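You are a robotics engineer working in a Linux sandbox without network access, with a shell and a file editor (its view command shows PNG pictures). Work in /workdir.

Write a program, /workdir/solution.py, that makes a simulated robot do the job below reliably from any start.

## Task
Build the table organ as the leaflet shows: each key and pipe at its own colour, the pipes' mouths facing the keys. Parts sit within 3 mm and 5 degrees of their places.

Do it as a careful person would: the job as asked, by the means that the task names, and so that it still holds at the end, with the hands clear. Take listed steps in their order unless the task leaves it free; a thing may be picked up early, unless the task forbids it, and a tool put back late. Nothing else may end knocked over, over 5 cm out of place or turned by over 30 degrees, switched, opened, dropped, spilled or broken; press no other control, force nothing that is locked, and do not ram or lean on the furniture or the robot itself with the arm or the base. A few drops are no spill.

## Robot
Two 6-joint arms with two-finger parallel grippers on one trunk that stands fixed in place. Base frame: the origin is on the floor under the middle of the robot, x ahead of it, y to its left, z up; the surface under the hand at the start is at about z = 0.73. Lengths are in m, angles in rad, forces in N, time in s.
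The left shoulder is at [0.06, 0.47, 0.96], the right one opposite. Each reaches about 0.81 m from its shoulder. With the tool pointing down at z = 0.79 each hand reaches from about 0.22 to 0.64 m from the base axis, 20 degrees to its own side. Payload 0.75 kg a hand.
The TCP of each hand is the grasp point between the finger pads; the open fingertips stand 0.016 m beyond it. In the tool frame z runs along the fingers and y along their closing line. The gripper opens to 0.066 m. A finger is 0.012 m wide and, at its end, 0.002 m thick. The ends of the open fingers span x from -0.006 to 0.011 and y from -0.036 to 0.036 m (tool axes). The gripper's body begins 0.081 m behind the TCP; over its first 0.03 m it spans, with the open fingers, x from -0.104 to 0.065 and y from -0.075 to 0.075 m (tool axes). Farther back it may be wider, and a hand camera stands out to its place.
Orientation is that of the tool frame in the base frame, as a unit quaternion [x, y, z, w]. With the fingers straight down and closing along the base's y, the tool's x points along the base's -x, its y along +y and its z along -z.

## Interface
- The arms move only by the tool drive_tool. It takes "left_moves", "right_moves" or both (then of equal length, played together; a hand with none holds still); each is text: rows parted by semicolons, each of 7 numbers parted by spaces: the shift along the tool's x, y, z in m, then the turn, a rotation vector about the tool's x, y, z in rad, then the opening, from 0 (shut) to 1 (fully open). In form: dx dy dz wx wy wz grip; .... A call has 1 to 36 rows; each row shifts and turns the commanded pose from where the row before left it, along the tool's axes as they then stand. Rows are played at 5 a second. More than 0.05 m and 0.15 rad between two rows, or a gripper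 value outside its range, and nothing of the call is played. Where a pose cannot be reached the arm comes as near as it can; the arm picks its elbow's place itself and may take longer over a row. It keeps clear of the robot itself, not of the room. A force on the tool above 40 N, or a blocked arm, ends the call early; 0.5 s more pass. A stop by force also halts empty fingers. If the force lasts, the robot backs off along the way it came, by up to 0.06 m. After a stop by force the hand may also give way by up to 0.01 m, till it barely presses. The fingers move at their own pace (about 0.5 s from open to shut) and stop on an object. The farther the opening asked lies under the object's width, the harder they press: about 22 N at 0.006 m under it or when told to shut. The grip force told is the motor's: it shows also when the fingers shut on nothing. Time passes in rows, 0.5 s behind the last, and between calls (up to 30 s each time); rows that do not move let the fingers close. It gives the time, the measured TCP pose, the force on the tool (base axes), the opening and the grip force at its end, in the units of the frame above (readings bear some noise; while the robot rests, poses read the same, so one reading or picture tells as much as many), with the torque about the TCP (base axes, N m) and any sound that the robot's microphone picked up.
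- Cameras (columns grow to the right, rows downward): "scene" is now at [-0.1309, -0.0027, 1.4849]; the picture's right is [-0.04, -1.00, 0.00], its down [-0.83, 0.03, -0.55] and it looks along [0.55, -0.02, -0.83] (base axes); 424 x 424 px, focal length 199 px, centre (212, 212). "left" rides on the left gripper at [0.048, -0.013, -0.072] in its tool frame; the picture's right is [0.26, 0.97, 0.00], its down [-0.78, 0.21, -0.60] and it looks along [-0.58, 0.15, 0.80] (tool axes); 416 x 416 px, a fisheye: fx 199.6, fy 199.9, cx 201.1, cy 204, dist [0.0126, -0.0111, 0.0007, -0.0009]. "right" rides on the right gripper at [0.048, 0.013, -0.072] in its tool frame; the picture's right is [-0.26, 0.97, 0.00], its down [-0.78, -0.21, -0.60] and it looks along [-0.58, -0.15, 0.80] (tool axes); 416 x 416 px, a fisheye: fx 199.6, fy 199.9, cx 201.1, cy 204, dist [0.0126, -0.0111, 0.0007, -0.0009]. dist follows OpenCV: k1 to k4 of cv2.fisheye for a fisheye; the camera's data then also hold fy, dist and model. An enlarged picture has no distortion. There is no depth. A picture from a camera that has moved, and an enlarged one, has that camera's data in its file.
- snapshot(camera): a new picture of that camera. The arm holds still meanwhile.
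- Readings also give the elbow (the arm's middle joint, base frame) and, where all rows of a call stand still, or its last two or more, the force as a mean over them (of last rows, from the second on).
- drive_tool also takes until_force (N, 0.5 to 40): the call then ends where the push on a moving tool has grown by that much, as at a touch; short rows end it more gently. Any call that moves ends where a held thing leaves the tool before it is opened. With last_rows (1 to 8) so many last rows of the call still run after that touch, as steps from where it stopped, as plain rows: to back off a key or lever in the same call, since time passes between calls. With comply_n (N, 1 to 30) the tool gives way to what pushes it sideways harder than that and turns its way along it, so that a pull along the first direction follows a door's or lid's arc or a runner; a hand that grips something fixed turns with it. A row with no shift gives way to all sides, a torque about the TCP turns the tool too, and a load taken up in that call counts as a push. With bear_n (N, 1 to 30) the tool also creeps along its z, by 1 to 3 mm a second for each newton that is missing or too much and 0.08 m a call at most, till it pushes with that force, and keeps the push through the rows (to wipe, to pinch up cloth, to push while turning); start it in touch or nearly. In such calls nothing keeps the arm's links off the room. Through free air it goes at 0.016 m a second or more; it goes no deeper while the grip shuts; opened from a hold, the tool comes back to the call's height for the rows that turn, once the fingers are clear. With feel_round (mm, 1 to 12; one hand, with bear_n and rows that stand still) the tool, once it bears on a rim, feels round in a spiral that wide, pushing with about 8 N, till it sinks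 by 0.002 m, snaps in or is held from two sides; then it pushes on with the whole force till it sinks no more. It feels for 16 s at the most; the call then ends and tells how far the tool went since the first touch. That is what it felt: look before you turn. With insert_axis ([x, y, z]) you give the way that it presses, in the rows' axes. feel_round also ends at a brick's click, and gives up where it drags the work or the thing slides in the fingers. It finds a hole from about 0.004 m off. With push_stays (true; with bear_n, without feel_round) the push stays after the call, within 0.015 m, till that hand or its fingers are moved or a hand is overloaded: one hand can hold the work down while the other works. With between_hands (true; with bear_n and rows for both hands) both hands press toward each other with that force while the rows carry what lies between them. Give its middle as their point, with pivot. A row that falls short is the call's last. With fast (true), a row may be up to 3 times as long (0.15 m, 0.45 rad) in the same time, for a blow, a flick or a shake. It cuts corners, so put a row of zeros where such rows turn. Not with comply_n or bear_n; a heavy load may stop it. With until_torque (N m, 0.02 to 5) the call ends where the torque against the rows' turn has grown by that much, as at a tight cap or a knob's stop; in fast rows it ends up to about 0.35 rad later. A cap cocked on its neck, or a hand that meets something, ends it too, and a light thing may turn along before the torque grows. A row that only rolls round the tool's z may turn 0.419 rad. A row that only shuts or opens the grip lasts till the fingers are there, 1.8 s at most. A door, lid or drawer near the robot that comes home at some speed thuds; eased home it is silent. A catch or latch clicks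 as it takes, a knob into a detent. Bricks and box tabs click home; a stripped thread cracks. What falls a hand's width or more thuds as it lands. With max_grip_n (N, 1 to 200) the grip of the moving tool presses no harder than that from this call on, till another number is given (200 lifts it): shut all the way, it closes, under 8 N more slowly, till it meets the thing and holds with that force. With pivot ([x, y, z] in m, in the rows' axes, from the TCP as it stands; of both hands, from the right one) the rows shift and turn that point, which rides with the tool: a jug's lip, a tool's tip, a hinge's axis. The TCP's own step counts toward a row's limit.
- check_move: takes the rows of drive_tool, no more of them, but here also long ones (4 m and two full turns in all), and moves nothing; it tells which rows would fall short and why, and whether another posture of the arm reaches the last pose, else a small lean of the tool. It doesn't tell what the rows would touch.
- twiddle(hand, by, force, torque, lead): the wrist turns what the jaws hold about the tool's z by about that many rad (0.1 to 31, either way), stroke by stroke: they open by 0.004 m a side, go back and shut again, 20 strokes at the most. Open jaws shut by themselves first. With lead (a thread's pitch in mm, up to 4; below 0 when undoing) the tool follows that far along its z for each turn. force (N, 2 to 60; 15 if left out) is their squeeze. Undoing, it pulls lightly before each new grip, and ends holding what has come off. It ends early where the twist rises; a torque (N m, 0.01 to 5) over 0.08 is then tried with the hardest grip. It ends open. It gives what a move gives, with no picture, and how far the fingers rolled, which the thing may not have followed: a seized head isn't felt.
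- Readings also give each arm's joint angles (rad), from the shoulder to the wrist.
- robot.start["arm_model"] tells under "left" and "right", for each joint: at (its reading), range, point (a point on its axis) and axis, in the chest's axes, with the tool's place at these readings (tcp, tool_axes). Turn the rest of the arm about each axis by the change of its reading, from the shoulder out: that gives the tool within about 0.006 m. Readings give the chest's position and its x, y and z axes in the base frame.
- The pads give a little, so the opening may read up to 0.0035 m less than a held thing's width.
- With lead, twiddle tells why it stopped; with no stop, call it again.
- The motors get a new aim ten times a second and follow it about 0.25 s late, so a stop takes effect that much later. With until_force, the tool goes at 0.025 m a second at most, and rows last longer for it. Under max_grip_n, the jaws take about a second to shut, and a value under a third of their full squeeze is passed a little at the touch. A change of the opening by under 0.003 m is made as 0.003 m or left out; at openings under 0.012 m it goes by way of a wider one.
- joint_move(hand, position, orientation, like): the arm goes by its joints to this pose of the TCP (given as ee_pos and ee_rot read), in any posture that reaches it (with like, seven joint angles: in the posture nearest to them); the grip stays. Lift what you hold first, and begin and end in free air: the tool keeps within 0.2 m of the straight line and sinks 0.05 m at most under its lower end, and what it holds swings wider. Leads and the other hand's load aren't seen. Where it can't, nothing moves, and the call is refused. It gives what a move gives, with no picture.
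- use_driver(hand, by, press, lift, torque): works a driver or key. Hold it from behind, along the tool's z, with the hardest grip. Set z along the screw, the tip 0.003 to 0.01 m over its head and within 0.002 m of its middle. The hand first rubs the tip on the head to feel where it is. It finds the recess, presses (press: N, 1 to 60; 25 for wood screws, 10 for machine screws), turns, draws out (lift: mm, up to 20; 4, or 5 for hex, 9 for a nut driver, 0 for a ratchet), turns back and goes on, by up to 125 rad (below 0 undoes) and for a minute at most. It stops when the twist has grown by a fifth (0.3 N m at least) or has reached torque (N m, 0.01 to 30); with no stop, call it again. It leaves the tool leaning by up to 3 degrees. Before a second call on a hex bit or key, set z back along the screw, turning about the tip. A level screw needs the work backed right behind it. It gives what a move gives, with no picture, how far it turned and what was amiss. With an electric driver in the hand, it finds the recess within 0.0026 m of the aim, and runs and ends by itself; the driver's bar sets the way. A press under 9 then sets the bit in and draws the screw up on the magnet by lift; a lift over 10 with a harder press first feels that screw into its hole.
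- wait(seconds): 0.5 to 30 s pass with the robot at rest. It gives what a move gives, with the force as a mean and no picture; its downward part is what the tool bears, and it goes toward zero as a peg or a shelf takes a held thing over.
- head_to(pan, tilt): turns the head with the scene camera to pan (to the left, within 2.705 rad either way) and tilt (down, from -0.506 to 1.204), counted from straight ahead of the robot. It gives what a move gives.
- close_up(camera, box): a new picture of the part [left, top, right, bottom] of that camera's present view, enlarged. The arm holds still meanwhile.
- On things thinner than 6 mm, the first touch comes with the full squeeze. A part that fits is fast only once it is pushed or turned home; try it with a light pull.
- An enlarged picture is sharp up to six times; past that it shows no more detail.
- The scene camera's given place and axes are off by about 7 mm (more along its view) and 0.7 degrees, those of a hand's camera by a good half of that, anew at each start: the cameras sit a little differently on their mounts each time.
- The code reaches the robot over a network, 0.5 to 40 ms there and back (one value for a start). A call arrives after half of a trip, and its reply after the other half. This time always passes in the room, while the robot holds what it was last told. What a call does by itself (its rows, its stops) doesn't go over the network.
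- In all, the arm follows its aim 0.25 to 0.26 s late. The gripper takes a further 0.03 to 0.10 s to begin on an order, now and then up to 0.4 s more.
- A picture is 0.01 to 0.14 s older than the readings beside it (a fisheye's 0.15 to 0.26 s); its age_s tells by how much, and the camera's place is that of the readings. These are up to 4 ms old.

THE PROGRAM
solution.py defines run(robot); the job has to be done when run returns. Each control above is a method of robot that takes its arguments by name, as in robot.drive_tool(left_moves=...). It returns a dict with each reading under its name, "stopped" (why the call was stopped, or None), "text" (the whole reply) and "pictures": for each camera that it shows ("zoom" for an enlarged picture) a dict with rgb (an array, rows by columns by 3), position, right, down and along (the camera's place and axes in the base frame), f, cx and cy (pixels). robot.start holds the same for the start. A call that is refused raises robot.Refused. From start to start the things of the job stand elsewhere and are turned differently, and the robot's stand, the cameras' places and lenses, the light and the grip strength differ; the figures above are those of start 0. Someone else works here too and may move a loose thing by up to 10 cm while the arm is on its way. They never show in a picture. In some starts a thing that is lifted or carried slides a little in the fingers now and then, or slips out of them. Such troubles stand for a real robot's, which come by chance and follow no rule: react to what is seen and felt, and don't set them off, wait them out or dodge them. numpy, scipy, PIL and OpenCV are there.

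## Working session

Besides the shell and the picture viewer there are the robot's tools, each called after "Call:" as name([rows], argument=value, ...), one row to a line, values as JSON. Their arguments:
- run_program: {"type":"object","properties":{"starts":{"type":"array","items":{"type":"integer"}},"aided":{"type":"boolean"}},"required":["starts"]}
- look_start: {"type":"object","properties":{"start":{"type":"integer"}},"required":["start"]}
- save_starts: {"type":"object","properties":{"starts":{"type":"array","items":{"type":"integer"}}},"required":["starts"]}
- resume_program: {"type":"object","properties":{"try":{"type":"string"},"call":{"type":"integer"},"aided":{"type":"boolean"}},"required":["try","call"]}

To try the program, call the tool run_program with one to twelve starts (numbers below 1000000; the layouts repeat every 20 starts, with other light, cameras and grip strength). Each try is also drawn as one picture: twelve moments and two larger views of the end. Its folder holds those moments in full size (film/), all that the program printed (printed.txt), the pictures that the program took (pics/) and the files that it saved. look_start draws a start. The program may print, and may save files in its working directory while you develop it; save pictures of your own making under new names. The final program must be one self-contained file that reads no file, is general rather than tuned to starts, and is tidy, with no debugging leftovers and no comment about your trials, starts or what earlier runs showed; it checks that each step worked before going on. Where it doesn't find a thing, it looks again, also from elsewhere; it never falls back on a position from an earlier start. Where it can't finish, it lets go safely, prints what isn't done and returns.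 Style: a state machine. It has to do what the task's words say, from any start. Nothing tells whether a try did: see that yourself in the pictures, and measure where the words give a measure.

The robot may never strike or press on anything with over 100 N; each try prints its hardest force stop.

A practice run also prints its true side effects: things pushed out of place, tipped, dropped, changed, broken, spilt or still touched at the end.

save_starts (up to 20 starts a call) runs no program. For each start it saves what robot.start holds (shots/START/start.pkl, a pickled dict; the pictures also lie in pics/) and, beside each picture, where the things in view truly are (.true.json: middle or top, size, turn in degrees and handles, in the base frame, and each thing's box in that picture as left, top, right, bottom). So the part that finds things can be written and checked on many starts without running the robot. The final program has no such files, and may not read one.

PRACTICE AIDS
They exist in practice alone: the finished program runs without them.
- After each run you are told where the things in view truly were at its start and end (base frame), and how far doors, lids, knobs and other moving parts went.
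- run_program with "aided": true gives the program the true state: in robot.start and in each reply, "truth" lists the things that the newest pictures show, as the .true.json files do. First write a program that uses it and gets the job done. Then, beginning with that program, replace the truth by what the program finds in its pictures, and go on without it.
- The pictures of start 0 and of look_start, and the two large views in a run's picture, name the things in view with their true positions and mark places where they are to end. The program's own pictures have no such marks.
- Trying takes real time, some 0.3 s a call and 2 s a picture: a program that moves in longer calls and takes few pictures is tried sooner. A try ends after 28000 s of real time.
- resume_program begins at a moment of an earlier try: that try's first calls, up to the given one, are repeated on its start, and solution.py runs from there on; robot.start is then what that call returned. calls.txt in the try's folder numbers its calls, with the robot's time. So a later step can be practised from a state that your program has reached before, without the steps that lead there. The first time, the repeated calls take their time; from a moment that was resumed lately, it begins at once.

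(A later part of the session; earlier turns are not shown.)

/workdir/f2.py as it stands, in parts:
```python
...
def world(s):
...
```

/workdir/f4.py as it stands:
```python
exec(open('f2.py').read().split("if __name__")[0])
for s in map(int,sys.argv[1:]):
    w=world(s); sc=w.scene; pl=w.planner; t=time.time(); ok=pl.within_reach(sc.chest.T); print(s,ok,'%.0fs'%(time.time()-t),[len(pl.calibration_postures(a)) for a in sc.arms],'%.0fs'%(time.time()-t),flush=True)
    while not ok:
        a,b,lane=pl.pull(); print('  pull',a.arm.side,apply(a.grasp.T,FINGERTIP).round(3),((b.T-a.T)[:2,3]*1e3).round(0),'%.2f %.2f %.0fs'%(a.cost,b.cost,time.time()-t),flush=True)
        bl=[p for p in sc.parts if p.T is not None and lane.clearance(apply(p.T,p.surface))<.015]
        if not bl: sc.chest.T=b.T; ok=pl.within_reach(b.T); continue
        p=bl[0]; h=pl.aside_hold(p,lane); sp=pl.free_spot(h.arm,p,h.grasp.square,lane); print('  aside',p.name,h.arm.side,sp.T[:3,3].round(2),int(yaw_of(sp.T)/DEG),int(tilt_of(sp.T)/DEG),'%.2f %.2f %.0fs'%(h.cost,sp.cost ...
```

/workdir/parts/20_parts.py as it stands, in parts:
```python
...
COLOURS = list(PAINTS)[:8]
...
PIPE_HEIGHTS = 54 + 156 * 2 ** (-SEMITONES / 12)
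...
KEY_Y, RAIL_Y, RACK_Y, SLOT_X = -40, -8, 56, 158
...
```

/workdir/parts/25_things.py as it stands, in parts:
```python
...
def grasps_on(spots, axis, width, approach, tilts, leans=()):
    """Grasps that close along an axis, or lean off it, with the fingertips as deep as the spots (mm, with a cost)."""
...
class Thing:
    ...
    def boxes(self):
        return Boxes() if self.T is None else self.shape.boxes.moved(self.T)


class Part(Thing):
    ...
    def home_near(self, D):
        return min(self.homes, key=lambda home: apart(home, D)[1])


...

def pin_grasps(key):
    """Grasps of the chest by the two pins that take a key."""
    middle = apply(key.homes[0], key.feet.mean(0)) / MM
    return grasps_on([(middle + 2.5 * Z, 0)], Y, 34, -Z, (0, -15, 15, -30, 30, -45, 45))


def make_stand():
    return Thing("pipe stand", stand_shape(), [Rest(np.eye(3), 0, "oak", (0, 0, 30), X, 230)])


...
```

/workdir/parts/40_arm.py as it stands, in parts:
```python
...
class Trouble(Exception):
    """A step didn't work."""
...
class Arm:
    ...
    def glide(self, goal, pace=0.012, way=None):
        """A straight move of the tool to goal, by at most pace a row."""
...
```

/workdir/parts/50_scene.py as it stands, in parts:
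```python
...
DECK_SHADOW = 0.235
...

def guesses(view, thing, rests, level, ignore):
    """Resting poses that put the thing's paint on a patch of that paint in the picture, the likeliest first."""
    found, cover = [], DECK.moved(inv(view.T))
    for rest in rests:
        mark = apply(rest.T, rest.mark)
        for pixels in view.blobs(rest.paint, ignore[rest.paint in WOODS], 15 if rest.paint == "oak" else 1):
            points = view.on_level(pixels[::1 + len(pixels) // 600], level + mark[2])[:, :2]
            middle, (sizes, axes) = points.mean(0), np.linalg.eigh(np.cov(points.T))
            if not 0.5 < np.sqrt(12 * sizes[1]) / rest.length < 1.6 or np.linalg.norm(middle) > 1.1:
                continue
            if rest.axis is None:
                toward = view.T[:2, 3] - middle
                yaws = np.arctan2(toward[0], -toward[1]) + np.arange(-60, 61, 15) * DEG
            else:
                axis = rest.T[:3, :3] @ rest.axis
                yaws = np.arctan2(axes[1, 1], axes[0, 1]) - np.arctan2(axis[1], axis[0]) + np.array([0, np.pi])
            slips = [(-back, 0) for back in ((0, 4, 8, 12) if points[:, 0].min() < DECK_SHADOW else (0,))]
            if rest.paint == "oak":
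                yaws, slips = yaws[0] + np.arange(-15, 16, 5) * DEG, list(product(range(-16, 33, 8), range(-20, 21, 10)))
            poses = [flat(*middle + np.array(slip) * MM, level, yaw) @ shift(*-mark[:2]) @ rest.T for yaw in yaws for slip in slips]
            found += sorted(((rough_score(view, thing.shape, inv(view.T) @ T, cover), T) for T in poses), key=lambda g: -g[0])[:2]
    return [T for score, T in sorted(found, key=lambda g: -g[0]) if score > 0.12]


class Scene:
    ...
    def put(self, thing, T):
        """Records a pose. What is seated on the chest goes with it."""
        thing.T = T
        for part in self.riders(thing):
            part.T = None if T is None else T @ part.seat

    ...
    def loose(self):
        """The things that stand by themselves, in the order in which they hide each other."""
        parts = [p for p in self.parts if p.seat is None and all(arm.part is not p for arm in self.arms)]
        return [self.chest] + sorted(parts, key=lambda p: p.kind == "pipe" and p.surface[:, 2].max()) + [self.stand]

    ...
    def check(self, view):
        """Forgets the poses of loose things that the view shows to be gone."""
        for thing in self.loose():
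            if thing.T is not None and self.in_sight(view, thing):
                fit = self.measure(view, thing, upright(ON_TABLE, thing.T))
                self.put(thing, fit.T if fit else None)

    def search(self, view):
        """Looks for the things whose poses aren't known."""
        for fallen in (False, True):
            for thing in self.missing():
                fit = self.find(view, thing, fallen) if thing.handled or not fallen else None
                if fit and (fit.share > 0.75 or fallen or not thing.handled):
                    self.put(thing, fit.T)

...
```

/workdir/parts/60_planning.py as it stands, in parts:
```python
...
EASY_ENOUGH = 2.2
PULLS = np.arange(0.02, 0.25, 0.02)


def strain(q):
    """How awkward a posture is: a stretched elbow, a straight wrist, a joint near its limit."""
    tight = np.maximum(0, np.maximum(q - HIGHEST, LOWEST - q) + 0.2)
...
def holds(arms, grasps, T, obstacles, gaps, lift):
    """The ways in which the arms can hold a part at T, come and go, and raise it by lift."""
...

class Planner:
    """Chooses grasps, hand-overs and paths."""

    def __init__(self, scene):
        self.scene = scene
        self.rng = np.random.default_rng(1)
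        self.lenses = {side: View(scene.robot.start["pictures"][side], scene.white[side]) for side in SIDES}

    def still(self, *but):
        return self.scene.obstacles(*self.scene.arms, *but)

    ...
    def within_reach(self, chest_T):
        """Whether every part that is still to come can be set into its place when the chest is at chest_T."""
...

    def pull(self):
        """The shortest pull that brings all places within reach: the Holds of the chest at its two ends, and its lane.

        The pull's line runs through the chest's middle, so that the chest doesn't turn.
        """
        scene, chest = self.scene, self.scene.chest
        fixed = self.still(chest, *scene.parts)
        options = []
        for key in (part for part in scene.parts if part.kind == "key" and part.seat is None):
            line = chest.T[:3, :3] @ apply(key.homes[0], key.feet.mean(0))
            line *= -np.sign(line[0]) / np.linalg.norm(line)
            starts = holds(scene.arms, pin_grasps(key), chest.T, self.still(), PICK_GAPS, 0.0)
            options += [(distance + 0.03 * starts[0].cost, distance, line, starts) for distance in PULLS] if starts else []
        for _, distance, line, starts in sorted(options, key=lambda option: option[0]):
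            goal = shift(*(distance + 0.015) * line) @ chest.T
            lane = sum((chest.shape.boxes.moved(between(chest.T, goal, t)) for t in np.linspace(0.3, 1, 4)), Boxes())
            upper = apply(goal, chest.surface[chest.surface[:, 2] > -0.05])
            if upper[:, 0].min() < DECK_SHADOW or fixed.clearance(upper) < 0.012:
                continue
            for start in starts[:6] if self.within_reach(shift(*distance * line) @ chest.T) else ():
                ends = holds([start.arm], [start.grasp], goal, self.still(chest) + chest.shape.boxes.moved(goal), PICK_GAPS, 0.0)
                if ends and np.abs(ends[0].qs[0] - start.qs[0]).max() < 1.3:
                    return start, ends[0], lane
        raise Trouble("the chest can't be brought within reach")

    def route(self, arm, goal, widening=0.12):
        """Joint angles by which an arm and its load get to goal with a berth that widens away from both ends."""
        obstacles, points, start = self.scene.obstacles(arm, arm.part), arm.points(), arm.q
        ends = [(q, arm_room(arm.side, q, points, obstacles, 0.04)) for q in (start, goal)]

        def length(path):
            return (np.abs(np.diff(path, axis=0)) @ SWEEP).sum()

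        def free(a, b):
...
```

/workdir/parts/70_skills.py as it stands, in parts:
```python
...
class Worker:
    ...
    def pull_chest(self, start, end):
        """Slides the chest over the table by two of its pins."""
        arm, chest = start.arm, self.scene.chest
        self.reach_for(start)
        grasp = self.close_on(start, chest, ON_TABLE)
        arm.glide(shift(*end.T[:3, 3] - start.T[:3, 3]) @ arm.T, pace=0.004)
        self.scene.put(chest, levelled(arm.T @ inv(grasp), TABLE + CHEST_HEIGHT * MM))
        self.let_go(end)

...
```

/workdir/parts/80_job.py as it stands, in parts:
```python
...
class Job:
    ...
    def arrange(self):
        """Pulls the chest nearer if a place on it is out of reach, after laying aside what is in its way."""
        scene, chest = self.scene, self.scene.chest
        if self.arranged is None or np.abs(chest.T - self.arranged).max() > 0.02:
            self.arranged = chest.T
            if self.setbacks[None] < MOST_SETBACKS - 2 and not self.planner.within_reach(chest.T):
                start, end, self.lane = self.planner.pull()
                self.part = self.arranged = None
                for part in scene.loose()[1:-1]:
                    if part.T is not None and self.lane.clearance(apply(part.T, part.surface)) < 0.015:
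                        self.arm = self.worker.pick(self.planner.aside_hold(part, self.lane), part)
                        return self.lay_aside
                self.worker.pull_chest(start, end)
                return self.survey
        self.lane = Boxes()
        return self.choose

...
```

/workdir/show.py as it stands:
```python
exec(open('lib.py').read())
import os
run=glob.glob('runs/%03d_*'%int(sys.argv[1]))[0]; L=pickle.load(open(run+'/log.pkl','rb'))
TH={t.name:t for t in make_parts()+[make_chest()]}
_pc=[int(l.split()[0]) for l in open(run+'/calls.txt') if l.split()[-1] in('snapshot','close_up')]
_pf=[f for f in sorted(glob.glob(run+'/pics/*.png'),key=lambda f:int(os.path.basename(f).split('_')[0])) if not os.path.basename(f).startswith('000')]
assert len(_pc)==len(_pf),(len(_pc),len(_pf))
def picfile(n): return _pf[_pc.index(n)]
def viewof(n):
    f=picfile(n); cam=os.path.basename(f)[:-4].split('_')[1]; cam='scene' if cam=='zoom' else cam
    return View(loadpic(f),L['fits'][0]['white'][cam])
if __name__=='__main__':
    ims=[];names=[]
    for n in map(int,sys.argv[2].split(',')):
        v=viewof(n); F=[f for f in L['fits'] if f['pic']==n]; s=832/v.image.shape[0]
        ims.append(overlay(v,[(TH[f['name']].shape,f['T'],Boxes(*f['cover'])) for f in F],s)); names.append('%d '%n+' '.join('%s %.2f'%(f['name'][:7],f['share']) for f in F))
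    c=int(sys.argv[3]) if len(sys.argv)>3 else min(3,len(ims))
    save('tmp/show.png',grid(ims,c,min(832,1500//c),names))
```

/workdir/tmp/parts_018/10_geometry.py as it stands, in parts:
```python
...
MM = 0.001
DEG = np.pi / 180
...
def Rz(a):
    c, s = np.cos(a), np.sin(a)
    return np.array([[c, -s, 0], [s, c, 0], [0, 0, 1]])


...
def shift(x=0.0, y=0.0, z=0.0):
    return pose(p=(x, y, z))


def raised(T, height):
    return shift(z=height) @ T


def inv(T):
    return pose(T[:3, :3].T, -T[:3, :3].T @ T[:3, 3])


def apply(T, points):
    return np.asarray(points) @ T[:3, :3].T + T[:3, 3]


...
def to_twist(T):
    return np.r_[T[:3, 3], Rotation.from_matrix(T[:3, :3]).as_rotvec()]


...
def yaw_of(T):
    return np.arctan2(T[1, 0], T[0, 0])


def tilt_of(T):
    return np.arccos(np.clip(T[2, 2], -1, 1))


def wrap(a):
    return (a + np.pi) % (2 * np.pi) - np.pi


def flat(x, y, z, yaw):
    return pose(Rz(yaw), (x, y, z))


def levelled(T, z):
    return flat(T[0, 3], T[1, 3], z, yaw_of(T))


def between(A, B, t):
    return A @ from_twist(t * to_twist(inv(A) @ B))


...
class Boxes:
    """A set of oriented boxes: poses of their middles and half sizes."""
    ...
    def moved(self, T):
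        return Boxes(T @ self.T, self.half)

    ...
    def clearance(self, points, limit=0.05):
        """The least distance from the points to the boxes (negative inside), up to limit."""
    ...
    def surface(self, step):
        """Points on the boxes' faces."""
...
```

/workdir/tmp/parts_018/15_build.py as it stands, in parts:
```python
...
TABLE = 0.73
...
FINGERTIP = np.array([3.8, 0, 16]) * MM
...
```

```bash
cd /workdir; cat > v.sh <<'P'
#!/bin/bash
# v.sh RUN_startS-or-RUN: compact log
d=$(ls -d /workdir/runs/$(printf %03d $1)_start${2:-*} | head -1)
cat $d/full.txt | sed -e 's/\[ */[/g; s/ *\]/]/g; s/\. / /g; s/\.\]/]/g; s/  */ /g; s/-0 /0 /g; s/-0\]/0]/g' | cut -c1-${W:-170}
P
./v.sh 19 9 | head -48
```

```text
 nofit 16 red key 0.45 28
 nofit 16 teal key 0.41 30
 nofit 16 teal key 0.41 30
survey [16] missing [] chest [598.24 -56.25] 8.5
calibrated [73] [array([-5., -7., 10., 17., -20., -9]), array([3., 1., -7., -19., 19., 52])] [array([4.3, 1.3, 6 , -1.2, 1.6, 5]), array([1.9, -3.4, -0.1, 3.5, -4.8, 0.9]
 nofit 76 teal key 0.39 29
 nofit 76 teal key 0.37 27
 nofit 76 green pipe 0.48 43
survey [76] missing [] chest [618.08 -66.52] 8.2
pull [76] right tip[-126 -23 4] z[0.3 0 -1] x[-1 0 -0.3] q[0.7 0.8 1.2 -0.2 0.9 0.7] gap16 cost0.52 [-165.94 -55.57]
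aside [76] key rail right tip[0 0 23] z[0 0 -1] x[-1 0 0] q[0.8 0.5 2 0 0.7 2.5] gap16 cost0.00
 closed [93] w31.2 off [0.5 -0.4 0.1 -0.1 0.3 0]
 set down [106] [439.89 -330.41 818.25]
survey [114] missing [] chest [618.54 -66.58] 8.2
pull [114] right tip[-126 -23 4] z[0.3 0 -1] x[-1 0 -0.3] q[0.7 0.8 1.2 -0.2 0.9 0.7] gap16 cost0.52 [-165.94 -55.59]
aside [114] pipe rack right tip[0 0 28] z[0 0 -1] x[-1 0 0] q[0.8 0.7 1.5 0 1 -0.7] gap16 cost0.00
 closed [130] w30.9 off [-0.8 -0.5 -0.6 0.3 0.2 0]
 set down [141] [552.35 -248.62 823.51]
survey [149] missing [] chest [618.61 -66.61] 8.2
pull [149] right tip[-126 -23 4] z[0.3 0 -1] x[1 0 0.3] q[0.8 0.8 1.3 -0.2 0.9 -2.4] gap16 cost0.53 [-165.94 -55.58]
 closed [165] w33.8 off [0 -0.1 -0.2 0.1 0 -0.1]
 STOPPED 166 drive_tool stopped in row 9 (right hand): the held thing left the tool; the commanded pose is now the measured one
Setback: the right arm was stopped: stopped in row 9 (right hand): the held thing left the tool; the commanded pose is now the measured one.
survey [176] missing [] chest [601.32 -78.01] 9.4
pull [176] right tip[-126 -23 4] z[0.3 0 -1] x[1 0 0.3] q[0.8 0.7 1.4 -0.2 0.8 -2.4] gap16 cost0.53 [-145.91 -52.3]
aside [176] pipe rack right tip[0 0 28] z[0 0 -1] x[-1 0 0] q[0.4 0.9 1.1 0 1.1 0.4] gap16 cost0.00
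 closed [195] w30.9 off [-1.1 0.3 -1.2 -0.2 -0.1 0.3]
 set down [206] [476.07 -489.36 826.03]
survey [212] missing [] chest [601.04 -77.96] 9.4
pull [212] right tip[-126 -23 4] z[0.3 0 -1] x[-1 0 -0.3] q[0.7 0.7 1.4 -0.2 0.9 0.7] gap16 cost0.52 [-145.9 -52.32]
 closed [227] w33.8 off [-1.1 -0.4 0.2 -0.1 -0.2 0]
 STOPPED 228 drive_tool stopped in row 13 (right hand): the held thing left the tool; the commanded pose is now the measured one
Setback: the right arm was stopped: stopped in row 13 (right hand): the held thing left the tool; the commanded pose is now the measured one.
 nofit 238 chest 0.48 134
survey [238] missing [] chest [567.91 -96.1] 11.5
[241 293s] red key: right tip[0 -32 5] z[0 0 -1] x[0 -1 0] q[0.1 1 1.1 0 1.1 -0.3] gap7 cost1.04
 closed [256] w19.0 off [0.8 0.4 0 0.2 0.3 0]
 next [259] right tip[0 -33 5] z[0 0 -1] x[0 -1 0] q[0.6 0.6 1.4 0 1.1 -1.2] gap14 cost0.29
 264 [-0.1 1.3 34.4] [-0.3 1.3 34.1] rot [-0.5 -0.5 0.3] 1.00 0.78 0.84 0.86 true [0 1 35]
 269 [-1.7 -0.5 20.1] [-1.8 -0.5 20] rot [-0.1 0.2 0.1] 1.00 0.83 0.58 0.92 true [-1 0 21]
 274 [0.5 0.3 17.4] [0.4 0.3 17.3] rot [-0.1 -0.1 0.2] 1.00 0.83 0.65 0.87 true [1 0 18]
 278 [0.5 0.4 -0.6] [0.4 0.4 -0.4] rot [0.2 0.3 0.3] 1.00 0.85 0.53 0.96 true [1 0 0]
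 onchest 282 red key [0.8 0 -0.1 -0.1 0.1 0.2] 0.96/108 0.96/105 
Setback: no hand can reach the orange key.
survey [293] missing [] chest [568.5 -96.17] 11.5
Setback: no hand can reach the orange key.
survey [299] missing [] chest [568.52 -96.19] 11.5
Setback: no hand can reach the orange key.
```

```bash
cd /workdir && ./v.sh 19 1 | grep -v "^ closed\|^ next" | awk '/purple key/{f=1} f' | head -75 | cut -c1-140; ./v.sh 19 1 | head -8
```

```text
Setback: no hand can reach the purple key.
survey [392] missing [] chest [446.4 -49.94] -88.8
Setback: no hand can reach the purple key.
survey [398] missing [] chest [446.38 -49.93] -88.8
Setback: no hand can reach the purple key.
survey [404] missing [] chest [446.39 -49.94] -88.8
Setback: no hand can reach the purple key.
survey [410] missing [] chest [446.39 -49.94] -88.8
[413 352s] pink key: right tip[0 10 6] z[0 0.2 -1] x[0 1 0.2] q[0.5 0.6 1.9 -0.3 0.5 -2.1] gap7 cost1.19
 435 [-0.7 -1.8 34.7] [-0.6 -1.8 33.8] rot [-1.6 -0.3 -0.1] 1.00 0.88 0.98 1.00 true [-1 -1 34]
 440 [0.2 0.6 21] [0.2 0.6 20.9] rot [0 0 -0.1] 1.00 0.90 1.00 1.00 true [0 1 21]
 445 [0.5 -0.3 17] [0.6 -0.3 17] rot [0 0.1 -0.2] 1.00 0.90 1.00 1.00 true [0 0 17]
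 449 [-0.6 1 0.1] [-0.6 1 0.7] rot [1.1 0.5 0] 0.99 0.99 1.00 0.96 true [-1 1 0]
 onchest 453 pink key [-0.6 0.7 0.3 -0.1 -0.1 0.2] 0.90/118 0.90/118 
[456 393s] key rail: right tip[0 0 26] z[0.3 0.2 -0.9] x[-1 0.1 -0.3] q[1.2 0.8 1.3 0.4 0.9 -0.6] gap11 cost0.90
 477 [-0.4 0.1 33.3] [-0.4 0.2 33.2] rot [-0.2 0 0] 0.99 0.90 0.98 0.85 true [0 2 33]
 482 [-0.5 0.5 18.9] [-0.5 -0.8 19.3] rot [-0.1 -0.1 0.2] 1.00 0.88 0.98 0.88 true [0 2 19]
 487 [0 -0.9 14] [0 0.4 15.8] rot [-0.1 -0.3 -0.2] 1.00 0.91 0.96 0.82 true [0 2 14]
 492 [0 -0.6 15.5] [0 0.3 15] rot [0 0.1 -0.2] 1.00 0.90 0.96 0.84 true [0 2 15]
 496 [-0.5 0.6 8.8] [-0.5 1.7 8.8] rot [0.1 0 -0.2] 0.99 0.89 0.98 0.86 true [0 3 8]
Setback: the key rail doesn't go in.
 501 [1.4 0.1 31.2] [1.4 -0.7 29.3] rot [-0.1 0.4 0.1] 1.00 0.90 0.97 0.93 true [1 1 30]
 506 [0.5 -1.1 18] [0.5 0.7 17.5] rot [0.6 0.1 -0.3] 1.00 0.91 0.98 0.92 true [1 2 17]
 511 [-0.2 0.2 13.8] [-0.2 -1.2 15] rot [0.2 -0.2 0.2] 1.00 0.89 0.96 0.83 true [0 1 14]
 516 [0.3 0 16.2] [0.3 0.6 14.7] rot [-0.1 0.3 -0.1] 1.00 0.88 0.95 0.85 true [0 2 15]
 520 [-0.5 1.4 8.6] [-0.4 1.7 9.6] rot [0 -0.2 -0.1] 0.98 0.89 0.96 0.83 true [-1 2 9]
Setback: the key rail doesn't go in.
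 525 [1.5 0.5 31.9] [1.5 0 29.5] rot [-1 0.4 0.1] 1.00 0.91 1.00 0.82 true [1 1 31]
 530 [-0.5 -0.7 19.2] [-0.5 -0.3 18.4] rot [0.8 0.1 -0.1] 1.00 0.91 0.98 0.93 true [-1 0 18]
 535 [0.2 0 14.3] [0.2 -1.7 13.7] rot [0.4 0.1 0.3] 1.00 0.90 0.94 0.90 true [0 0 14]
 540 [0.5 -0.1 13.8] [0.5 0.7 14.9] rot [0.2 -0.2 -0.1] 1.00 0.89 0.94 0.87 true [0 1 14]
 544 [-0.4 1.1 8.8] [-0.4 1.8 9.4] rot [-0.3 -0.1 -0.1] 0.99 0.92 0.95 0.91 true [0 2 9]
Setback: the key rail doesn't go in.
 605 [-0.9 1.3 32.5] [-0.9 0.2 29.9] rot [-0.7 0.5 0.2] 1.00 0.85 0.93 0.59 true [0 1 31]
 610 [1.9 -0.1 18.4] [1.9 -0.6 17.2] rot [0.1 0.2 0.1] 0.98 0.83 0.92 0.79 true [2 0 18]
 615 [-0.7 1 16] [-0.7 1.9 15.9] rot [-0.4 0 -0.2] 1.00 0.82 0.92 0.77 true [-1 2 16]
 620 [1.5 0.5 14.2] [1.5 1.6 13] rot [-0.1 0.2 -0.2] 1.00 0.89 0.93 0.79 true [1 1 13]
 625 [-0.5 -0.7 14.9] [-0.5 -1.1 14.6] rot [-0.1 0 0.1] 1.00 0.88 0.93 0.83 true [-1 -1 15]
 630 [-0.4 -1 14] [-0.4 -2.7 14.8] rot [0.1 -0.1 0.3] 1.00 0.89 0.91 0.84 true [0 -2 14]
 635 [0 -0.7 15.2] [0 0.9 14.7] rot [0.1 0.1 -0.3] 1.00 0.91 0.91 0.84 true [0 0 15]
 639 [0 0 0] [0 0.7 -0.6] rot [0.5 0.1 -0.1] 1.00 0.84 0.97 0.84 true [0 1 1]
 onchest 643 key rail [0.1 -1.1 1.8 0 0.7 0] 0.85/166 1.00/204 BAD
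 onchest 649 key rail [0 0.1 -0.1 -0.1 0 0] 0.85/205 0.87/206 
[652 556s] pipe rack: right tip[36 0 29] z[-0.3 0 -1] x[-1 0 0.3] q[1.1 0.6 1.7 0.2 0.6 2.6] gap16 cost0.12
 682 [0.2 -0.2 31.2] [0.1 0.9 33.7] rot [0.4 -0.4 0.2] 0.99 0.84 0.96 0.99 true [0 0 33]
 686 [1.6 1.5 14.6] [1.6 0.3 16.4] rot [-0.2 -0.3 -0.2] 0.99 0.85 0.93 0.98 true [2 1 16]
 691 [0.1 1.4 18] [0.1 1 17.5] rot [0.3 0.1 -0.1] 1.00 0.85 0.96 0.98 true [0 1 18]
 696 [-0.1 0.3 16.3] [-0.1 0.5 16] rot [0.1 0.1 0] 0.99 0.85 0.97 0.98 true [0 1 16]
 700 [-0.2 0.1 -0.2] [-0.2 0.5 -0.2] rot [0 0 0.1] 0.99 0.89 0.96 0.99 true [0 0 0]
 onchest 704 pipe rack [0 0 0.1 0.1 0.1 0.1] 1.00/349 1.00/349 
[707 602s] red pipe: left tip[0 0 193] z[0 0.6 -0.8] x[0 -0.8 -0.6] q[0.6 0.3 1.7 -0.7 1 1.5] gap16 cost0.17
 736 [0.2 -1.8 61.4] [0.1 -1.6 61.4] rot [-0.3 -0.1 0.4] 0.99 0.81 0.91 0.89 true [0 1 60]
 740 [-0.2 -0.4 48.6] [-0.2 -0.4 48.6] rot [0.1 0.1 -0.4] 0.99 0.81 0.95 0.89 true [0 1 47]
 745 [0.2 -0.3 45] [0.2 -0.2 45] rot [-0.2 -0.1 0] 0.99 0.82 0.95 0.89 true [0 2 44]
 749 [-0.2 0 2.2] [-0.3 0.1 2.2] rot [-0.2 -0.2 0.2] 0.99 0.79 0.97 0.87 true [-1 3 1]
 onchest 753 red pipe [-0.1 -0.2 1 0.3 0.3 0] 0.81/131 0.80/132 
[756 647s] orange pipe: left tip[0 0 178] z[0.9 0 -0.4] x[0.4 0 0.9] q[-0.4 0.4 2 1.2 1.3 0.8] gap16 cost0.48
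 782 [-4.5 1.9 57.8] [-4.1 1.7 57.8] rot [0.4 0.7 0.4] 0.99 0.79 0.90 0.86 true [-3 2 58]
 787 [1.1 -1.4 48] [1.1 -1.4 48] rot [-0.1 -0.1 0] 0.99 0.81 0.87 0.73 true [1 -1 48]
 791 [0.2 -1.7 43.9] [0.3 -1.5 43.9] rot [-0.3 0.1 0] 0.99 0.84 0.86 0.83 true [0 -1 44]
 796 [0.5 0.6 45.4] [0.4 0.5 45.4] rot [0.3 -0.1 -0.2] 0.99 0.75 0.89 0.81 true [0 1 46]
 800 [-0.3 0.9 0.5] [-0.3 1.1 0.5] rot [-0.3 -0.1 0.1] 0.99 0.81 0.89 0.81 true [0 2 1]
 onchest 804 orange pipe [0.3 0.1 -1.4 -1 -1.3 -3.8] 0.75/47 0.75/44 BAD
 onchest 810 orange pipe [-0.1 0.3 0.4 -0.9 -1.5 -0.4] 0.69/96 0.67/94 BAD
Setback: the orange pipe doesn't sit right.
survey [813] missing [] chest [447.25 -48.84] -88.7
[816 699s] orange pipe: right tip[0 0 178] z[-0.9 0 -0.4] x[-0.4 0 0.9] q[0.6 0.8 1 1.2 0.9 1.7] gap16 cost0.51
 842 [0.3 -0.9 61] [0 -1 61] rot [0.2 -0.5 0] 0.99 0.87 1.00 0.72 true [-1 -2 61]
 846 [0.9 0.9 49.1] [0.7 0.8 49] rot [0.3 -0.2 -0.1] 0.98 0.93 0.99 0.78 true [0 0 49]
 850 [0.6 1.2 44.9] [0.5 1.1 44.9] rot [0.2 -0.2 0] 0.98 0.85 0.99 0.78 true [0 1 45]
 855 [-0.4 0 43.4] [-0.4 0 43.4] rot [-0.1 0 -0.1] 0.98 0.89 0.99 0.79 true [-1 0 43]
 859 [-0.2 1.1 0.3] [-0.3 1.2 0.3] rot [-0.1 -0.2 -0.3] 0.99 0.90 0.97 0.75 true [-1 2 1]
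 onchest 863 orange pipe [-0.1 0.2 -0.1 0.2 0.2 0.3] 0.87/118 0.88/120 
[866 740s] yellow pipe: left tip[0 0 160] z[0.3 0 -0.9] x[0.9 0 0.3] q[0.3 0.4 1.5 0.3 0.9 2.3] gap16 cost0.09
 919 [-1.2 1.2 61.9] [-1.4 0.9 61.9] rot [0.5 -0.3 -0.1] 0.99 0.85 0.98 0.84 true [-2 0 62]
 nofit 14 key rail 0.47 67
survey [14] missing [] chest [455.58 -24.94] -88.1
calibrated [65] [array([-5., -1., -1., -2., 40., 5]), array([12., -1., 2., -32., 9., 74])] [array([-1 , -1.3, -0.1, 3.6, 1.2, 6.1]), array([-1.7, -0.2, 7.8, -0.5, -1.8, 8
survey [68] missing [] chest [446.34 -49.94] -88.8
[71 80s] red key: right tip[0 -14 8] z[0 0.7 -0.7] x[0 -0.7 -0.7] q[0.4 0.5 2.4 0.1 -0.6 0] gap7 cost0.93
 closed [84] w19.1 off [0.2 0.1 0.7 -0.3 -0.1 -0.3]
 next [87] right tip[0 -14 7] z[0 0.7 -0.7] x[0 -0.7 -0.7] q[1.2 1 0.9 -0.8 1.1 1.6] gap9 cost0.78
 REFUSED 88 joint_move it found no way there; nothing moved
```

```bash
cd /workdir && sed -i "s#^run=glob.glob('runs/%03d_\*'%int(sys.argv\[1\]))\[0\]#_a=sys.argv[1].split('.'); run=sorted(glob.glob('runs/%03d_start%s'%(int(_a[0]),_a[1] if len(_a)>1 else '*')))[0]#" show.py && head -4 show2.py | cut -c1-200; cat > t14.py <<'P'
import sys
exec(open('show.py').read().split("if __name__")[0])
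pic=int(sys.argv[2]); u=np.r_[[MM]*3,[DEG]*3]
for f in L['fits']:
    if f['pic']==pic and f['ok'] and f['truth']:
        W=f['cam']@f['T']; print('%-12s'%f['name'],((W[:3,3]-f['truth'][0][:3,3])*1e3).round(1),'tilt %.1f'%(tilt_of(W)/DEG),'%.2f'%f['share'],W[:2,3].round(2))
P
python t14.py 19.1 392 | head -12; echo; python t14.py 19.9 293 | head -20;  ./v.sh 19 1 | grep calibrated | cut -c1-10; grep calibrated runs/019*/full.txt runs/018*/full.txt | sed 's/array//g; s/  */ /g'
```

```text
# show2.py RUN pic:name,... : fits of the named thing that follow the picture (head fits are logged under the next hand picture), cropped
exec(open('show.py').read().split("if __name__")[0])
ims=[];names=[]
for it in sys.argv[2].split(','):
chest        [-3.6  1.1 -0.2] tilt 0.1 1.00 [ 0.45 -0.05]
purple key   [-0.3 -1.2 -4.5] tilt 0.5 0.98 [ 0.33 -0.27]
pink key     [-1.2  0.  -1.8] tilt 0.1 0.98 [ 0.45 -0.28]
key rail     [-5.3 -0.4 -0.4] tilt 0.1 1.00 [0.22 0.06]
pipe rack    [-3.5  0.3 -0.6] tilt 1.0 0.99 [0.28 0.03]
teal pipe    [-5.3  1.7 -0.4] tilt 0.1 0.89 [0.42 0.33]
green pipe   [-5.5  1.1  0.2] tilt 0.1 0.80 [0.49 0.37]
yellow pipe  [-5.4  1.5 -0.8] tilt 0.0 0.87 [0.54 0.26]
orange pipe  [-5.5  3.2 -2.5] tilt 0.1 0.84 [0.46 0.42]
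red pipe     [-4.9  1.5 -0.4] tilt 0.1 0.77 [0.51 0.32]

chest        [ 1.5 -3.2 -1. ] tilt 0.0 1.00 [ 0.57 -0.1 ]
yellow key   [ 2.1 -6.7 -3.7] tilt 0.6 0.89 [ 0.61 -0.67]
green key    [ 2.1 -4.9 -4.6] tilt 0.4 0.98 [ 0.36 -0.4 ]
teal key     [ 0.7 -5.3 -4.3] tilt 0.4 0.69 [ 0.38 -0.58]
blue key     [-1.4 -2.6 -0.5] tilt 0.3 0.86 [ 0.51 -0.59]
purple key   [ 2.2 -5.9 -5. ] tilt 0.6 1.00 [ 0.43 -0.46]
pink key     [ 1.7 -3.5 -2.5] tilt 0.3 0.90 [ 0.61 -0.28]
key rail     [ 4.3 -5.6 -5.8] tilt 0.5 0.97 [ 0.45 -0.33]
pipe rack    [ 3.  -6.  -4.9] tilt 0.5 0.98 [ 0.48 -0.49]
teal pipe    [ 1.4 -1.3 -0.3] tilt 0.0 0.80 [0.47 0.24]
green pipe   [ 0.9 -1.7  1.2] tilt 0.0 0.64 [0.54 0.26]
yellow pipe  [ 1.3 -1.8  0.1] tilt 0.1 0.76 [0.56 0.14]
orange pipe  [ 2.8 -1.3 -1.6] tilt 0.1 0.85 [0.53 0.31]
red pipe     [ 2.  -1.5 -1.3] tilt 0.3 0.84 [0.55 0.2 ]
calibrated
runs/019_start1/full.txt:calibrated [65] [([-5., -1., -1., -2., 40., 5.]), ([ 12., -1., 2., -32., 9., 74.])] [([-1. , -1.3, -0.1, 3.6, 1.2, 6.1]), ([-1.7, -0.2, 7.8, -0.5, -1.8, 8.5])] [ 8.4 7.2 5.6 -9.6 18.5 0.3] [446.18 -49.89] -88.8
runs/019_start9/full.txt:calibrated [73] [([ -5., -7., 10., 17., -20., -9.]), ([ 3., 1., -7., -19., 19., 52.])] [([ 4.3, 1.3, 6. , -1.2, 1.6, 5. ]), ([ 1.9, -3.4, -0.1, 3.5, -4.8, 0.9])] [ 5.3 -8.8 -0.3 9.9 4.7 1. ] [617.32 -66.51] 8.2
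runs/018_start0/full.txt:calibrated [86] [([-10., -10., 8., 30., 9., 3.]), ([ 3., -12., 13., -18., -0., 16.])] [([ 1.3, 3.1, 1. , -2.4, 3.8, 6.6]), ([-0.3, -0.9, -0.9, -2.6, -0. , 2. ])] [ -0.2 3.4 -20.4 8.8 2.3 3.6] [494.55 -28.49] 87.5
```

```bash
cd /workdir && python - <<'P'
def sub(f,a,b,n=1):
    s=open(f).read(); assert s.count(a)>=1,(f,a); open(f,'w').write(s.replace(a,b) if n==0 else s.replace(a,b,n))
f='parts/50_scene.py'
sub(f,'''def guesses(''','''def grounded(view, thing, T):
    """If T is nearly a resting pose: that pose, on the camera's ray through the thing. A picture tells little about depth."""
    for rest in thing.rests + thing.falls:
        floor = T @ inv(rest.T)
        if tilt_of(floor) < 4 * DEG and abs(floor[2, 3] - TABLE) < 0.009:
            ray = apply(T, thing.surface.mean(0)) - view.T[:3, 3]
            return levelled(shift(*ray * (TABLE - floor[2, 3]) / ray[2]) @ floor, TABLE) @ rest.T
    return T


def guesses(''')
sub(f,"self.put(thing, fit.T if fit else None)","self.put(thing, grounded(view, thing, fit.T) if fit else None)")
sub(f,"                    self.put(thing, fit.T)","                    self.put(thing, grounded(view, thing, fit.T))")
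f='parts/25_things.py'
s=open(f).read(); a=s.index("def pin_grasps"); b=s.index("def make_stand")
s=s[:a]+'''def wall_grasps():
    """Grasps of the chest by the wall between a slot and the end beside it."""
    spots = [((side * (SLOT_X + 11.7), y, -7), 0) for side in (-1, 1) for y in (RAIL_Y, RACK_Y)]
    return grasps_on(spots, X, 10.6, -Z, (0, -15, 15, -30, 30))


'''+s[b:]; open(f,'w').write(s)
f='parts/60_planning.py'
sub(f,"PULLS = np.arange(0.02, 0.25, 0.02)\n","PULLS = np.arange(0.02, 0.25, 0.02)\nPULL_SPARE = 0.015\nWALL_GAP = 0.007\nCHEST_GYRATION = 0.15\n")
sub(f,'''class Planner:''','''def trailed(T, handle, step):
    """The pose of the chest at T after a point of it has been drawn by step over the table."""
    for _ in range(8):
        lever = T[:3, :3] @ handle
        turn = np.cross(lever, step / 8)[2] / (lever @ lever + CHEST_GYRATION ** 2)
        T = shift(*step / 8) @ T @ flat(*handle, turn) @ shift(*-handle)
    return T


class Planner:''')
s=open(f).read(); a=s.index("    def pull(self)"); b=s.index("    def route")
s=s[:a]+'''    def wall_holds(self, arms, grasps, T):
        sunk = self.scene.chest.shape.boxes.moved(raised(T, -0.012))
        return holds(arms, grasps, T, self.still(*self.scene.loose()[:-1]) + sunk, (WALL_GAP,), 0.0)

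    def pull(self):
        """The chest's Holds at both ends of the shortest pull that brings all places within reach, or else nearest."""
        scene, chest = self.scene, self.scene.chest
        fixed, rim = self.still(chest, *scene.parts), chest.surface[np.abs(chest.surface[:, 2] + 0.02) < 0.015]
        starts, best = self.wall_holds(scene.arms, wall_grasps(), chest.T), None
        for distance in PULLS:
            options = []
            for start, swing in product(starts, (0, -20, 20)):
                handle, line = apply(start.grasp.T, FINGERTIP), Rz(swing * DEG) @ -X
                goal = trailed(chest.T, handle, (distance + PULL_SPARE) * line)
                points = apply(goal, rim)
                if points[:, 0].min() > DECK_SHADOW and fixed.clearance(points) > 0.012:
                    options += [(start.cost + end.cost + abs(swing) / 40, start, end, trailed(chest.T, handle, distance * line))
                                for end in self.wall_holds([start.arm], [start.grasp], goal) if np.abs(end.qs[0] - start.qs[0]).max() < 1.3]
            for cost, start, end, T in sorted(options, key=lambda option: option[0])[:12]:
                if self.within_reach(T):
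                    return start, end
                farthest = apply(T, rim)[:, 0].max() + 0.02 * cost + 0.1 * distance
                if best is None or farthest < best[0]:
                    best = farthest, start, end
        if not best:
            raise Trouble("the chest can't be brought within reach")
        return best[1:]

'''+s[b:]; open(f,'w').write(s)
f='parts/70_skills.py'
sub(f,'"""Slides the chest over the table by two of its pins."""','"""Slides the chest over the table."""')
sub(f,"arm.glide(shift(*end.T[:3, 3] - start.T[:3, 3]) @ arm.T, pace=0.004)","arm.glide(end.T @ inv(start.T) @ arm.T, pace=0.004)")
f='parts/80_job.py'
sub(f,'''                start, end, self.lane = self.planner.pull()
''','''                start, end = self.planner.pull()
                self.lane = sum((chest.shape.boxes.moved(between(start.T, end.T, t)) for t in (0.3, 0.6, 1.0)), Boxes())
''')
sub('f4.py',"a,b,lane=pl.pull();","a,b=pl.pull(); lane=sum((sc.chest.shape.boxes.moved(between(a.T,b.T,t)) for t in (.3,.6,1)),Boxes());")
sub('f4.py',"'%.2f %.2f %.0fs'%(a.cost","'turn %.0f'%(wrap(yaw_of(b.T)-yaw_of(a.T))/DEG),'%.2f %.2f %.0fs'%(a.cost")
sub('f4.py',"w=world(s); sc=w.scene;","w=world(s%100); sc=w.scene; sc.chest.T=shift(s//100*.01)@sc.chest.T;")
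P
(python f4.py 9 14 18 > tmp/fa.txt 2>&1 &) ; timeout 200 python f4.py 1005 811; cat tmp/fa.txt; python show2.py 19.1 "492:key rail,491:key rail" 2; cat show2.py | tail -12
```

```text
1005 False 0s [8, 8] 1s
  pull right [ 0.17  -0.008 -0.006] [-25.  -4.] turn -10 0.20 0.20 2s
811 False 0s [8, 8] 1s
  pull right [ 0.17  -0.008 -0.004] [-45. -12.] turn -18 0.31 0.27 2s
  aside pink key right [ 0.62 -0.36  0.73] -40 0 0.07 0.07 3s
  pull right [ 0.17  -0.008 -0.004] [-45. -12.] turn -18 0.31 0.27 4s
9 False 0s [8, 8] 1s
  pull right [-0.17  -0.008 -0.007] [-173.  -14.] turn -5 0.18 0.18 2s
# show2.py RUN pic:name,... : fits of the named thing that follow the picture (head fits are logged under the next hand picture), cropped
exec(open('show.py').read().split("if __name__")[0])
ims=[];names=[]
for it in sys.argv[2].split(','):
    n,name=it.split(':'); n=int(n); v=viewof(n); cam=v.dist is None
    F=[f for f in L['fits'] if f['pic'] in((n,n+1) if cam else (n,)) and name in f['name'] and (np.linalg.norm(f['T'][:3,3])>0.5)==cam]
    f=F[-1]; sh=TH[f['name']].shape; uv=v.project(apply(f['T'],TH[f['name']].surface)); lo=np.maximum(uv.min(0)-15,0).astype(int); hi=np.minimum(uv.max(0)+15,v.image.shape[1::-1]).astype(int)
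    s=max(1,min(6,int(1500/int(sys.argv[3])/(hi-lo).max()))); im=overlay(v,[(sh,f['T'],Boxes(*f['cover']))],s)[lo[1]*s:hi[1]*s,lo[0]*s:hi[0]*s]
    ims.append(im); names.append('%d %s %.2f'%(n,f['name'],f['share']))
h=max(i.shape[0] for i in ims); ims=[np.pad(i,((0,h-i.shape[0]),(0,0),(0,0))) for i in ims]
save('tmp/show.png',grid(ims,int(sys.argv[3]),h,names))
```

View /workdir/tmp/show.png

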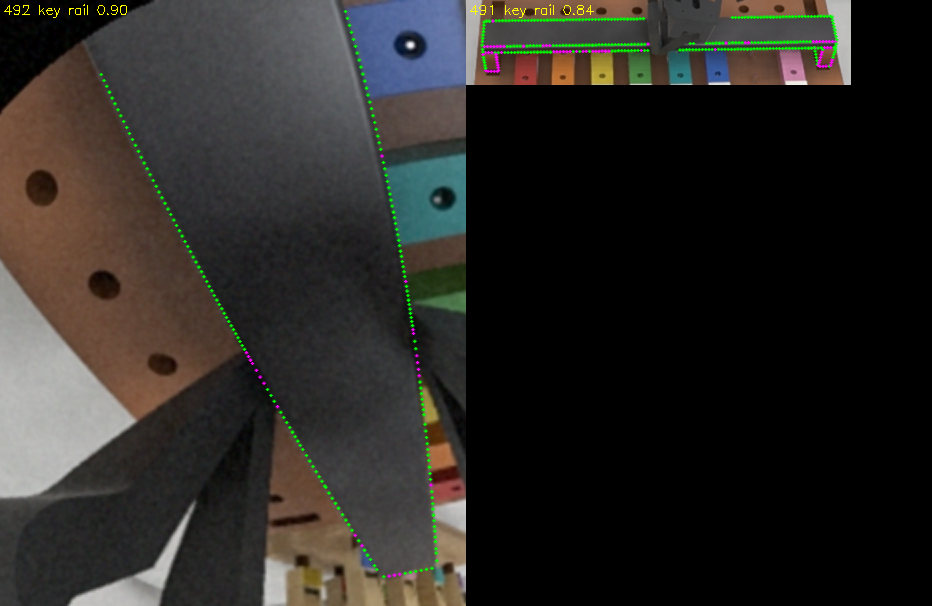

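```bash
cd /workdir && cat tmp/fa.txt; cat > t15.py <<'P'
import sys
exec(open('show.py').read().split("if __name__")[0])
F=L['fits']; name=sys.argv[2]; u=np.r_[[MM]*3,[DEG]*3]; P=TH[name]
for i,f in enumerate(F):
    if f['name']==name and i+2<len(F) and F[i+1]['name']=='chest' and F[i-1]['name']=='chest' and F[i+2]['name']==name and F[i+2]['pic']==f['pic']:
        D=inv(F[i+1]['T'])@f['T']; D2=inv(F[i-1]['T'])@F[i+2]['T']; H=P.home_near(D); mid=np.array([0,0,.0185 if P.kind=='bridge' else .008 if P.kind=='key' else PIPE_HEIGHTS[COLOURS.index(name.split()[0])]/2e3])
        Dt=inv(F[i-1]['truth'][0])@f['truth'][0] if f['truth'] and F[i-1]['truth'] else np.eye(4)
        r=lambda D:(to_twist(inv(H)@D)[3:]/DEG).round(1); m=lambda D:((apply(D,mid)-apply(H,mid))*1e3).round(1)
        print(f['pic'],'hand',m(D),r(D),'head',m(D2),r(D2),'true',m(Dt).round(0),f['truth'] and f['truth'][1])
P
python t15.py 19.1 "key rail" | sed 's/  */ /g'; python t15.py 19.1 "red pipe" | sed 's/  */ /g'; grep -n "next\|closed" runs/019_start1/full.txt | awk -F'[][]' '$2>450 && $2<660' | sed 's/  */ /g' | cut -c1-200
```

```text
9 False 0s [8, 8] 1s
  pull right [-0.17  -0.008 -0.007] [-173.  -14.] turn -5 0.18 0.18 2s
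  aside key rail right [ 0.46 -0.34  0.73] -3 0 0.00 0.00 12s
  pull right [-0.17  -0.008 -0.007] [-173.  -14.] turn -5 0.18 0.18 14s
  aside pipe rack right [ 0.45 -0.23  0.73] -172 0 0.02 0.03 23s
  pull right [-0.17  -0.008 -0.007] [-173.  -14.] turn -5 0.18 0.18 24s
477 hand [-2.2 0.1 33.1] [ 0.1 0.1 -0. ] head [-0.4 -0.1 33.6] [-0.8 0.1 -0.1] true [-0. 2. 34.] 7
482 hand [-1. -0.3 19.1] [0. 0. 0.3] head [-0.4 0.2 18.9] [-0.5 -0.1 0.2] true [-0. 2. 20.] 7
487 hand [-0. -0.4 14.9] [ 0.1 -0.3 -0.2] head [ 0.1 0.1 14.7] [-0.6 -0.3 -0.2] true [-0. 2. 14.] 7
492 hand [ 0.1 -0.3 15.2] [ 0.1 0.1 -0.1] head [ 0. 0.1 15.1] [-0.5 0.1 -0.2] true [-0. 2. 16.] 7
496 hand [-0.5 1.1 8.8] [ 0.1 0.1 -0.1] head [-0.4 1.3 8.8] [ 0.2 -0.1 -0.2] true [-0. 3. 8.] 5
501 hand [ 1.3 -0.5 30.3] [0. 0.4 0.1] head [ 1.4 0.2 29.8] [-0.8 0.3 0.2] true [ 1. 1. 30.] 5
506 hand [ 0.2 -0.1 17.7] [ 0.5 0.1 -0.3] head [ 0.5 0.2 17.6] [ 0.6 0.1 -0.4] true [ 1. 2. 18.] 4
511 hand [-0.2 -0.6 14.4] [ 0.1 -0.1 0.3] head [-0.1 -0.2 14.2] [ 0.2 -0.3 0.2] true [-0. 1. 14.] 5
516 hand [ 0.2 0.2 15.4] [-0.2 0.3 -0.1] head [ 0.2 0.5 15.3] [ 0. 0.3 -0.1] true [-0. 2. 16.] 5
520 hand [-0.7 1.5 9. ] [-0.2 -0.2 -0.1] head [-0.4 1.7 9. ] [ 0.3 -0.2 -0. ] true [-1. 2. 10.] 4
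525 hand [ 1.4 -0.1 30.9] [-0.1 0.5 0. ] head [ 1.4 0.6 30.3] [-2.7 0.4 0.1] true [ 1. 1. 32.] 4
530 hand [-0.6 -0.3 18.9] [ 0.9 0.2 -0. ] head [-0.5 0.1 18.5] [ 0.2 0.1 -0.1] true [-1. 0. 18.] 3
535 hand [-0.1 -0.8 14. ] [0.3 0.2 0.3] head [ 0.2 -0.5 13.8] [0.6 0.1 0.3] true [-0. 0. 14.] 4
540 hand [ 0.7 0.2 14.3] [ 0. -0.2 -0.1] head [ 0.6 0.5 14.2] [ 0.5 -0.2 -0.2] true [-0. 1. 14.] 4
544 hand [-0.6 1.2 9. ] [-0.5 -0.1 -0.1] head [-0.4 1.5 9. ] [ 0. -0.1 -0.1] true [-0. 2. 10.] 4
605 hand [-0.2 0.6 31.3] [-0.2 0.5 0.2] head [-1.1 0.5 31.3] [-1.3 0.5 0.2] true [-0. 1. 32.] 1
610 hand [ 0.5 -0.5 17.2] [0.5 0.5 0.2] head [ 1.9 -0.4 18.1] [-0.5 0.3 0. ] true [ 2. -0. 18.] 0
615 hand [-0.7 1.2 15.4] [ 0. 0.3 -0.1] head [-0.7 1.5 16. ] [-1.1 0. -0.2] true [-1. 2. 16.] 0
620 hand [ 1.3 1.7 15.6] [ 0.5 -0.7 -0.4] head [ 1.4 0.9 13.6] [-0.7 0.2 -0.2] true [ 1. 1. 14.] 0
625 hand [-1. -0.3 16.6] [ 0.5 -0.8 -0.1] head [-0.5 -0.9 14.6] [-0.7 0. 0.1] true [-1. -1. 16.] 0
630 hand [-0.5 -1.2 16.2] [ 0.7 -1. 0.1] head [-0.3 -1.9 14.4] [-0.4 -0.2 0.3] true [-0. -2. 14.] 0
635 hand [-0.3 0.8 17. ] [ 0.7 -0.8 -0.5] head [ 0. 0. 14.8] [-0.5 0.1 -0.3] true [-0. 0. 16.] 0
639 hand [-0.5 1.2 1.8] [ 0.8 -0.9 -0.3] head [ 0. 0.4 -0.3] [ 0.2 0.1 -0.1] true [-0. 1. 0.] 0
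736 hand [ 0.1 -1.3 61.4] [-0.3 -0.2 0.3] head [-0.2 -1.2 61.4] [-0.3 -0. 0.5] true [-0. 1. 60.] 1
740 hand [ 0.2 -0.6 48.5] [ 0.1 0.1 -0.5] head [-0. -0.5 48.6] [ 0.1 0.2 -0.3] true [-0. 1. 47.] 1
745 hand [ 0.2 -0.1 45. ] [-0.1 -0.1 -0. ] head [-0.1 0. 45. ] [-0.1 -0.1 0.1] true [-0. 2. 44.] 1
749 hand [-0.3 0.4 2.3] [-0.3 -0.1 0.2] head [-0.6 0.4 2.2] [-0.2 -0.2 0.1] true [-1. 3. 1.] 1
74: closed [468] w31.6 off [-0.2 -0.2 0.4 0.1 0.1 -0.1]
75: next [471] right tip[ 0. 0. 24.] z[ 0.3 0. -1. ] x[-1. -0. -0.3] q[ 0.8 0.8 1.2 0.2 1. -0.9] gap9 cost1.81
82: next [497] right tip[ 3. -0. 22.] z[ 0.3 0. -1. ] x[-1. -0. -0.3] q[ 0.8 0.8 1.2 0.2 1. -0.9] gap14 cost3.54
89: next [521] right tip[ 3. -0. 22.] z[ 0.3 0. -1. ] x[-1. -0. -0.3] q[ 0.8 0.8 1.2 0.2 1. -0.9] gap14 cost4.43
96: next [545] right tip[ 4. -0. 22.] z[ 0.3 0. -1. ] x[-1. -0. -0.3] q[ 0.6 0.3 1.8 0.8 0.9 -1.4] gap14 cost1.03 | left tip[72. 0. 27.] z[-0.8 0. -0.6] x[-0.6 0. 0.8] q[0.9 0.7 1. 0.4 1.2 2.4] gap14 
97: closed [565] w31.0 off [ 0.1 0.1 0.1 -0.3 0.1 -0.2]
98: next [573] left tip[72. 0. 28.] z[-0.8 -0. -0.6] x[-0.6 -0. 0.8] q[0.8 0.5 1.3 0.6 0.8 1.7] gap14 cost0.73 | right tip[-72. 0. 27.] z[ 0.8 0. -0.6] x[0.6 0. 0.8] q[0.5 0.2 2.4 2.3 0.8 0. ] gap14 c
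99: closed [590] w31.0 off [-0.8 0.1 -0.2 0. -0.4 0.2]
100: next [598] right tip[-73. 0. 27.] z[ 0.8 -0. -0.6] x[ 0.6 -0. 0.8] q[0.4 0.6 1.8 1.3 0.8 1. ] gap14 cost1.06
```

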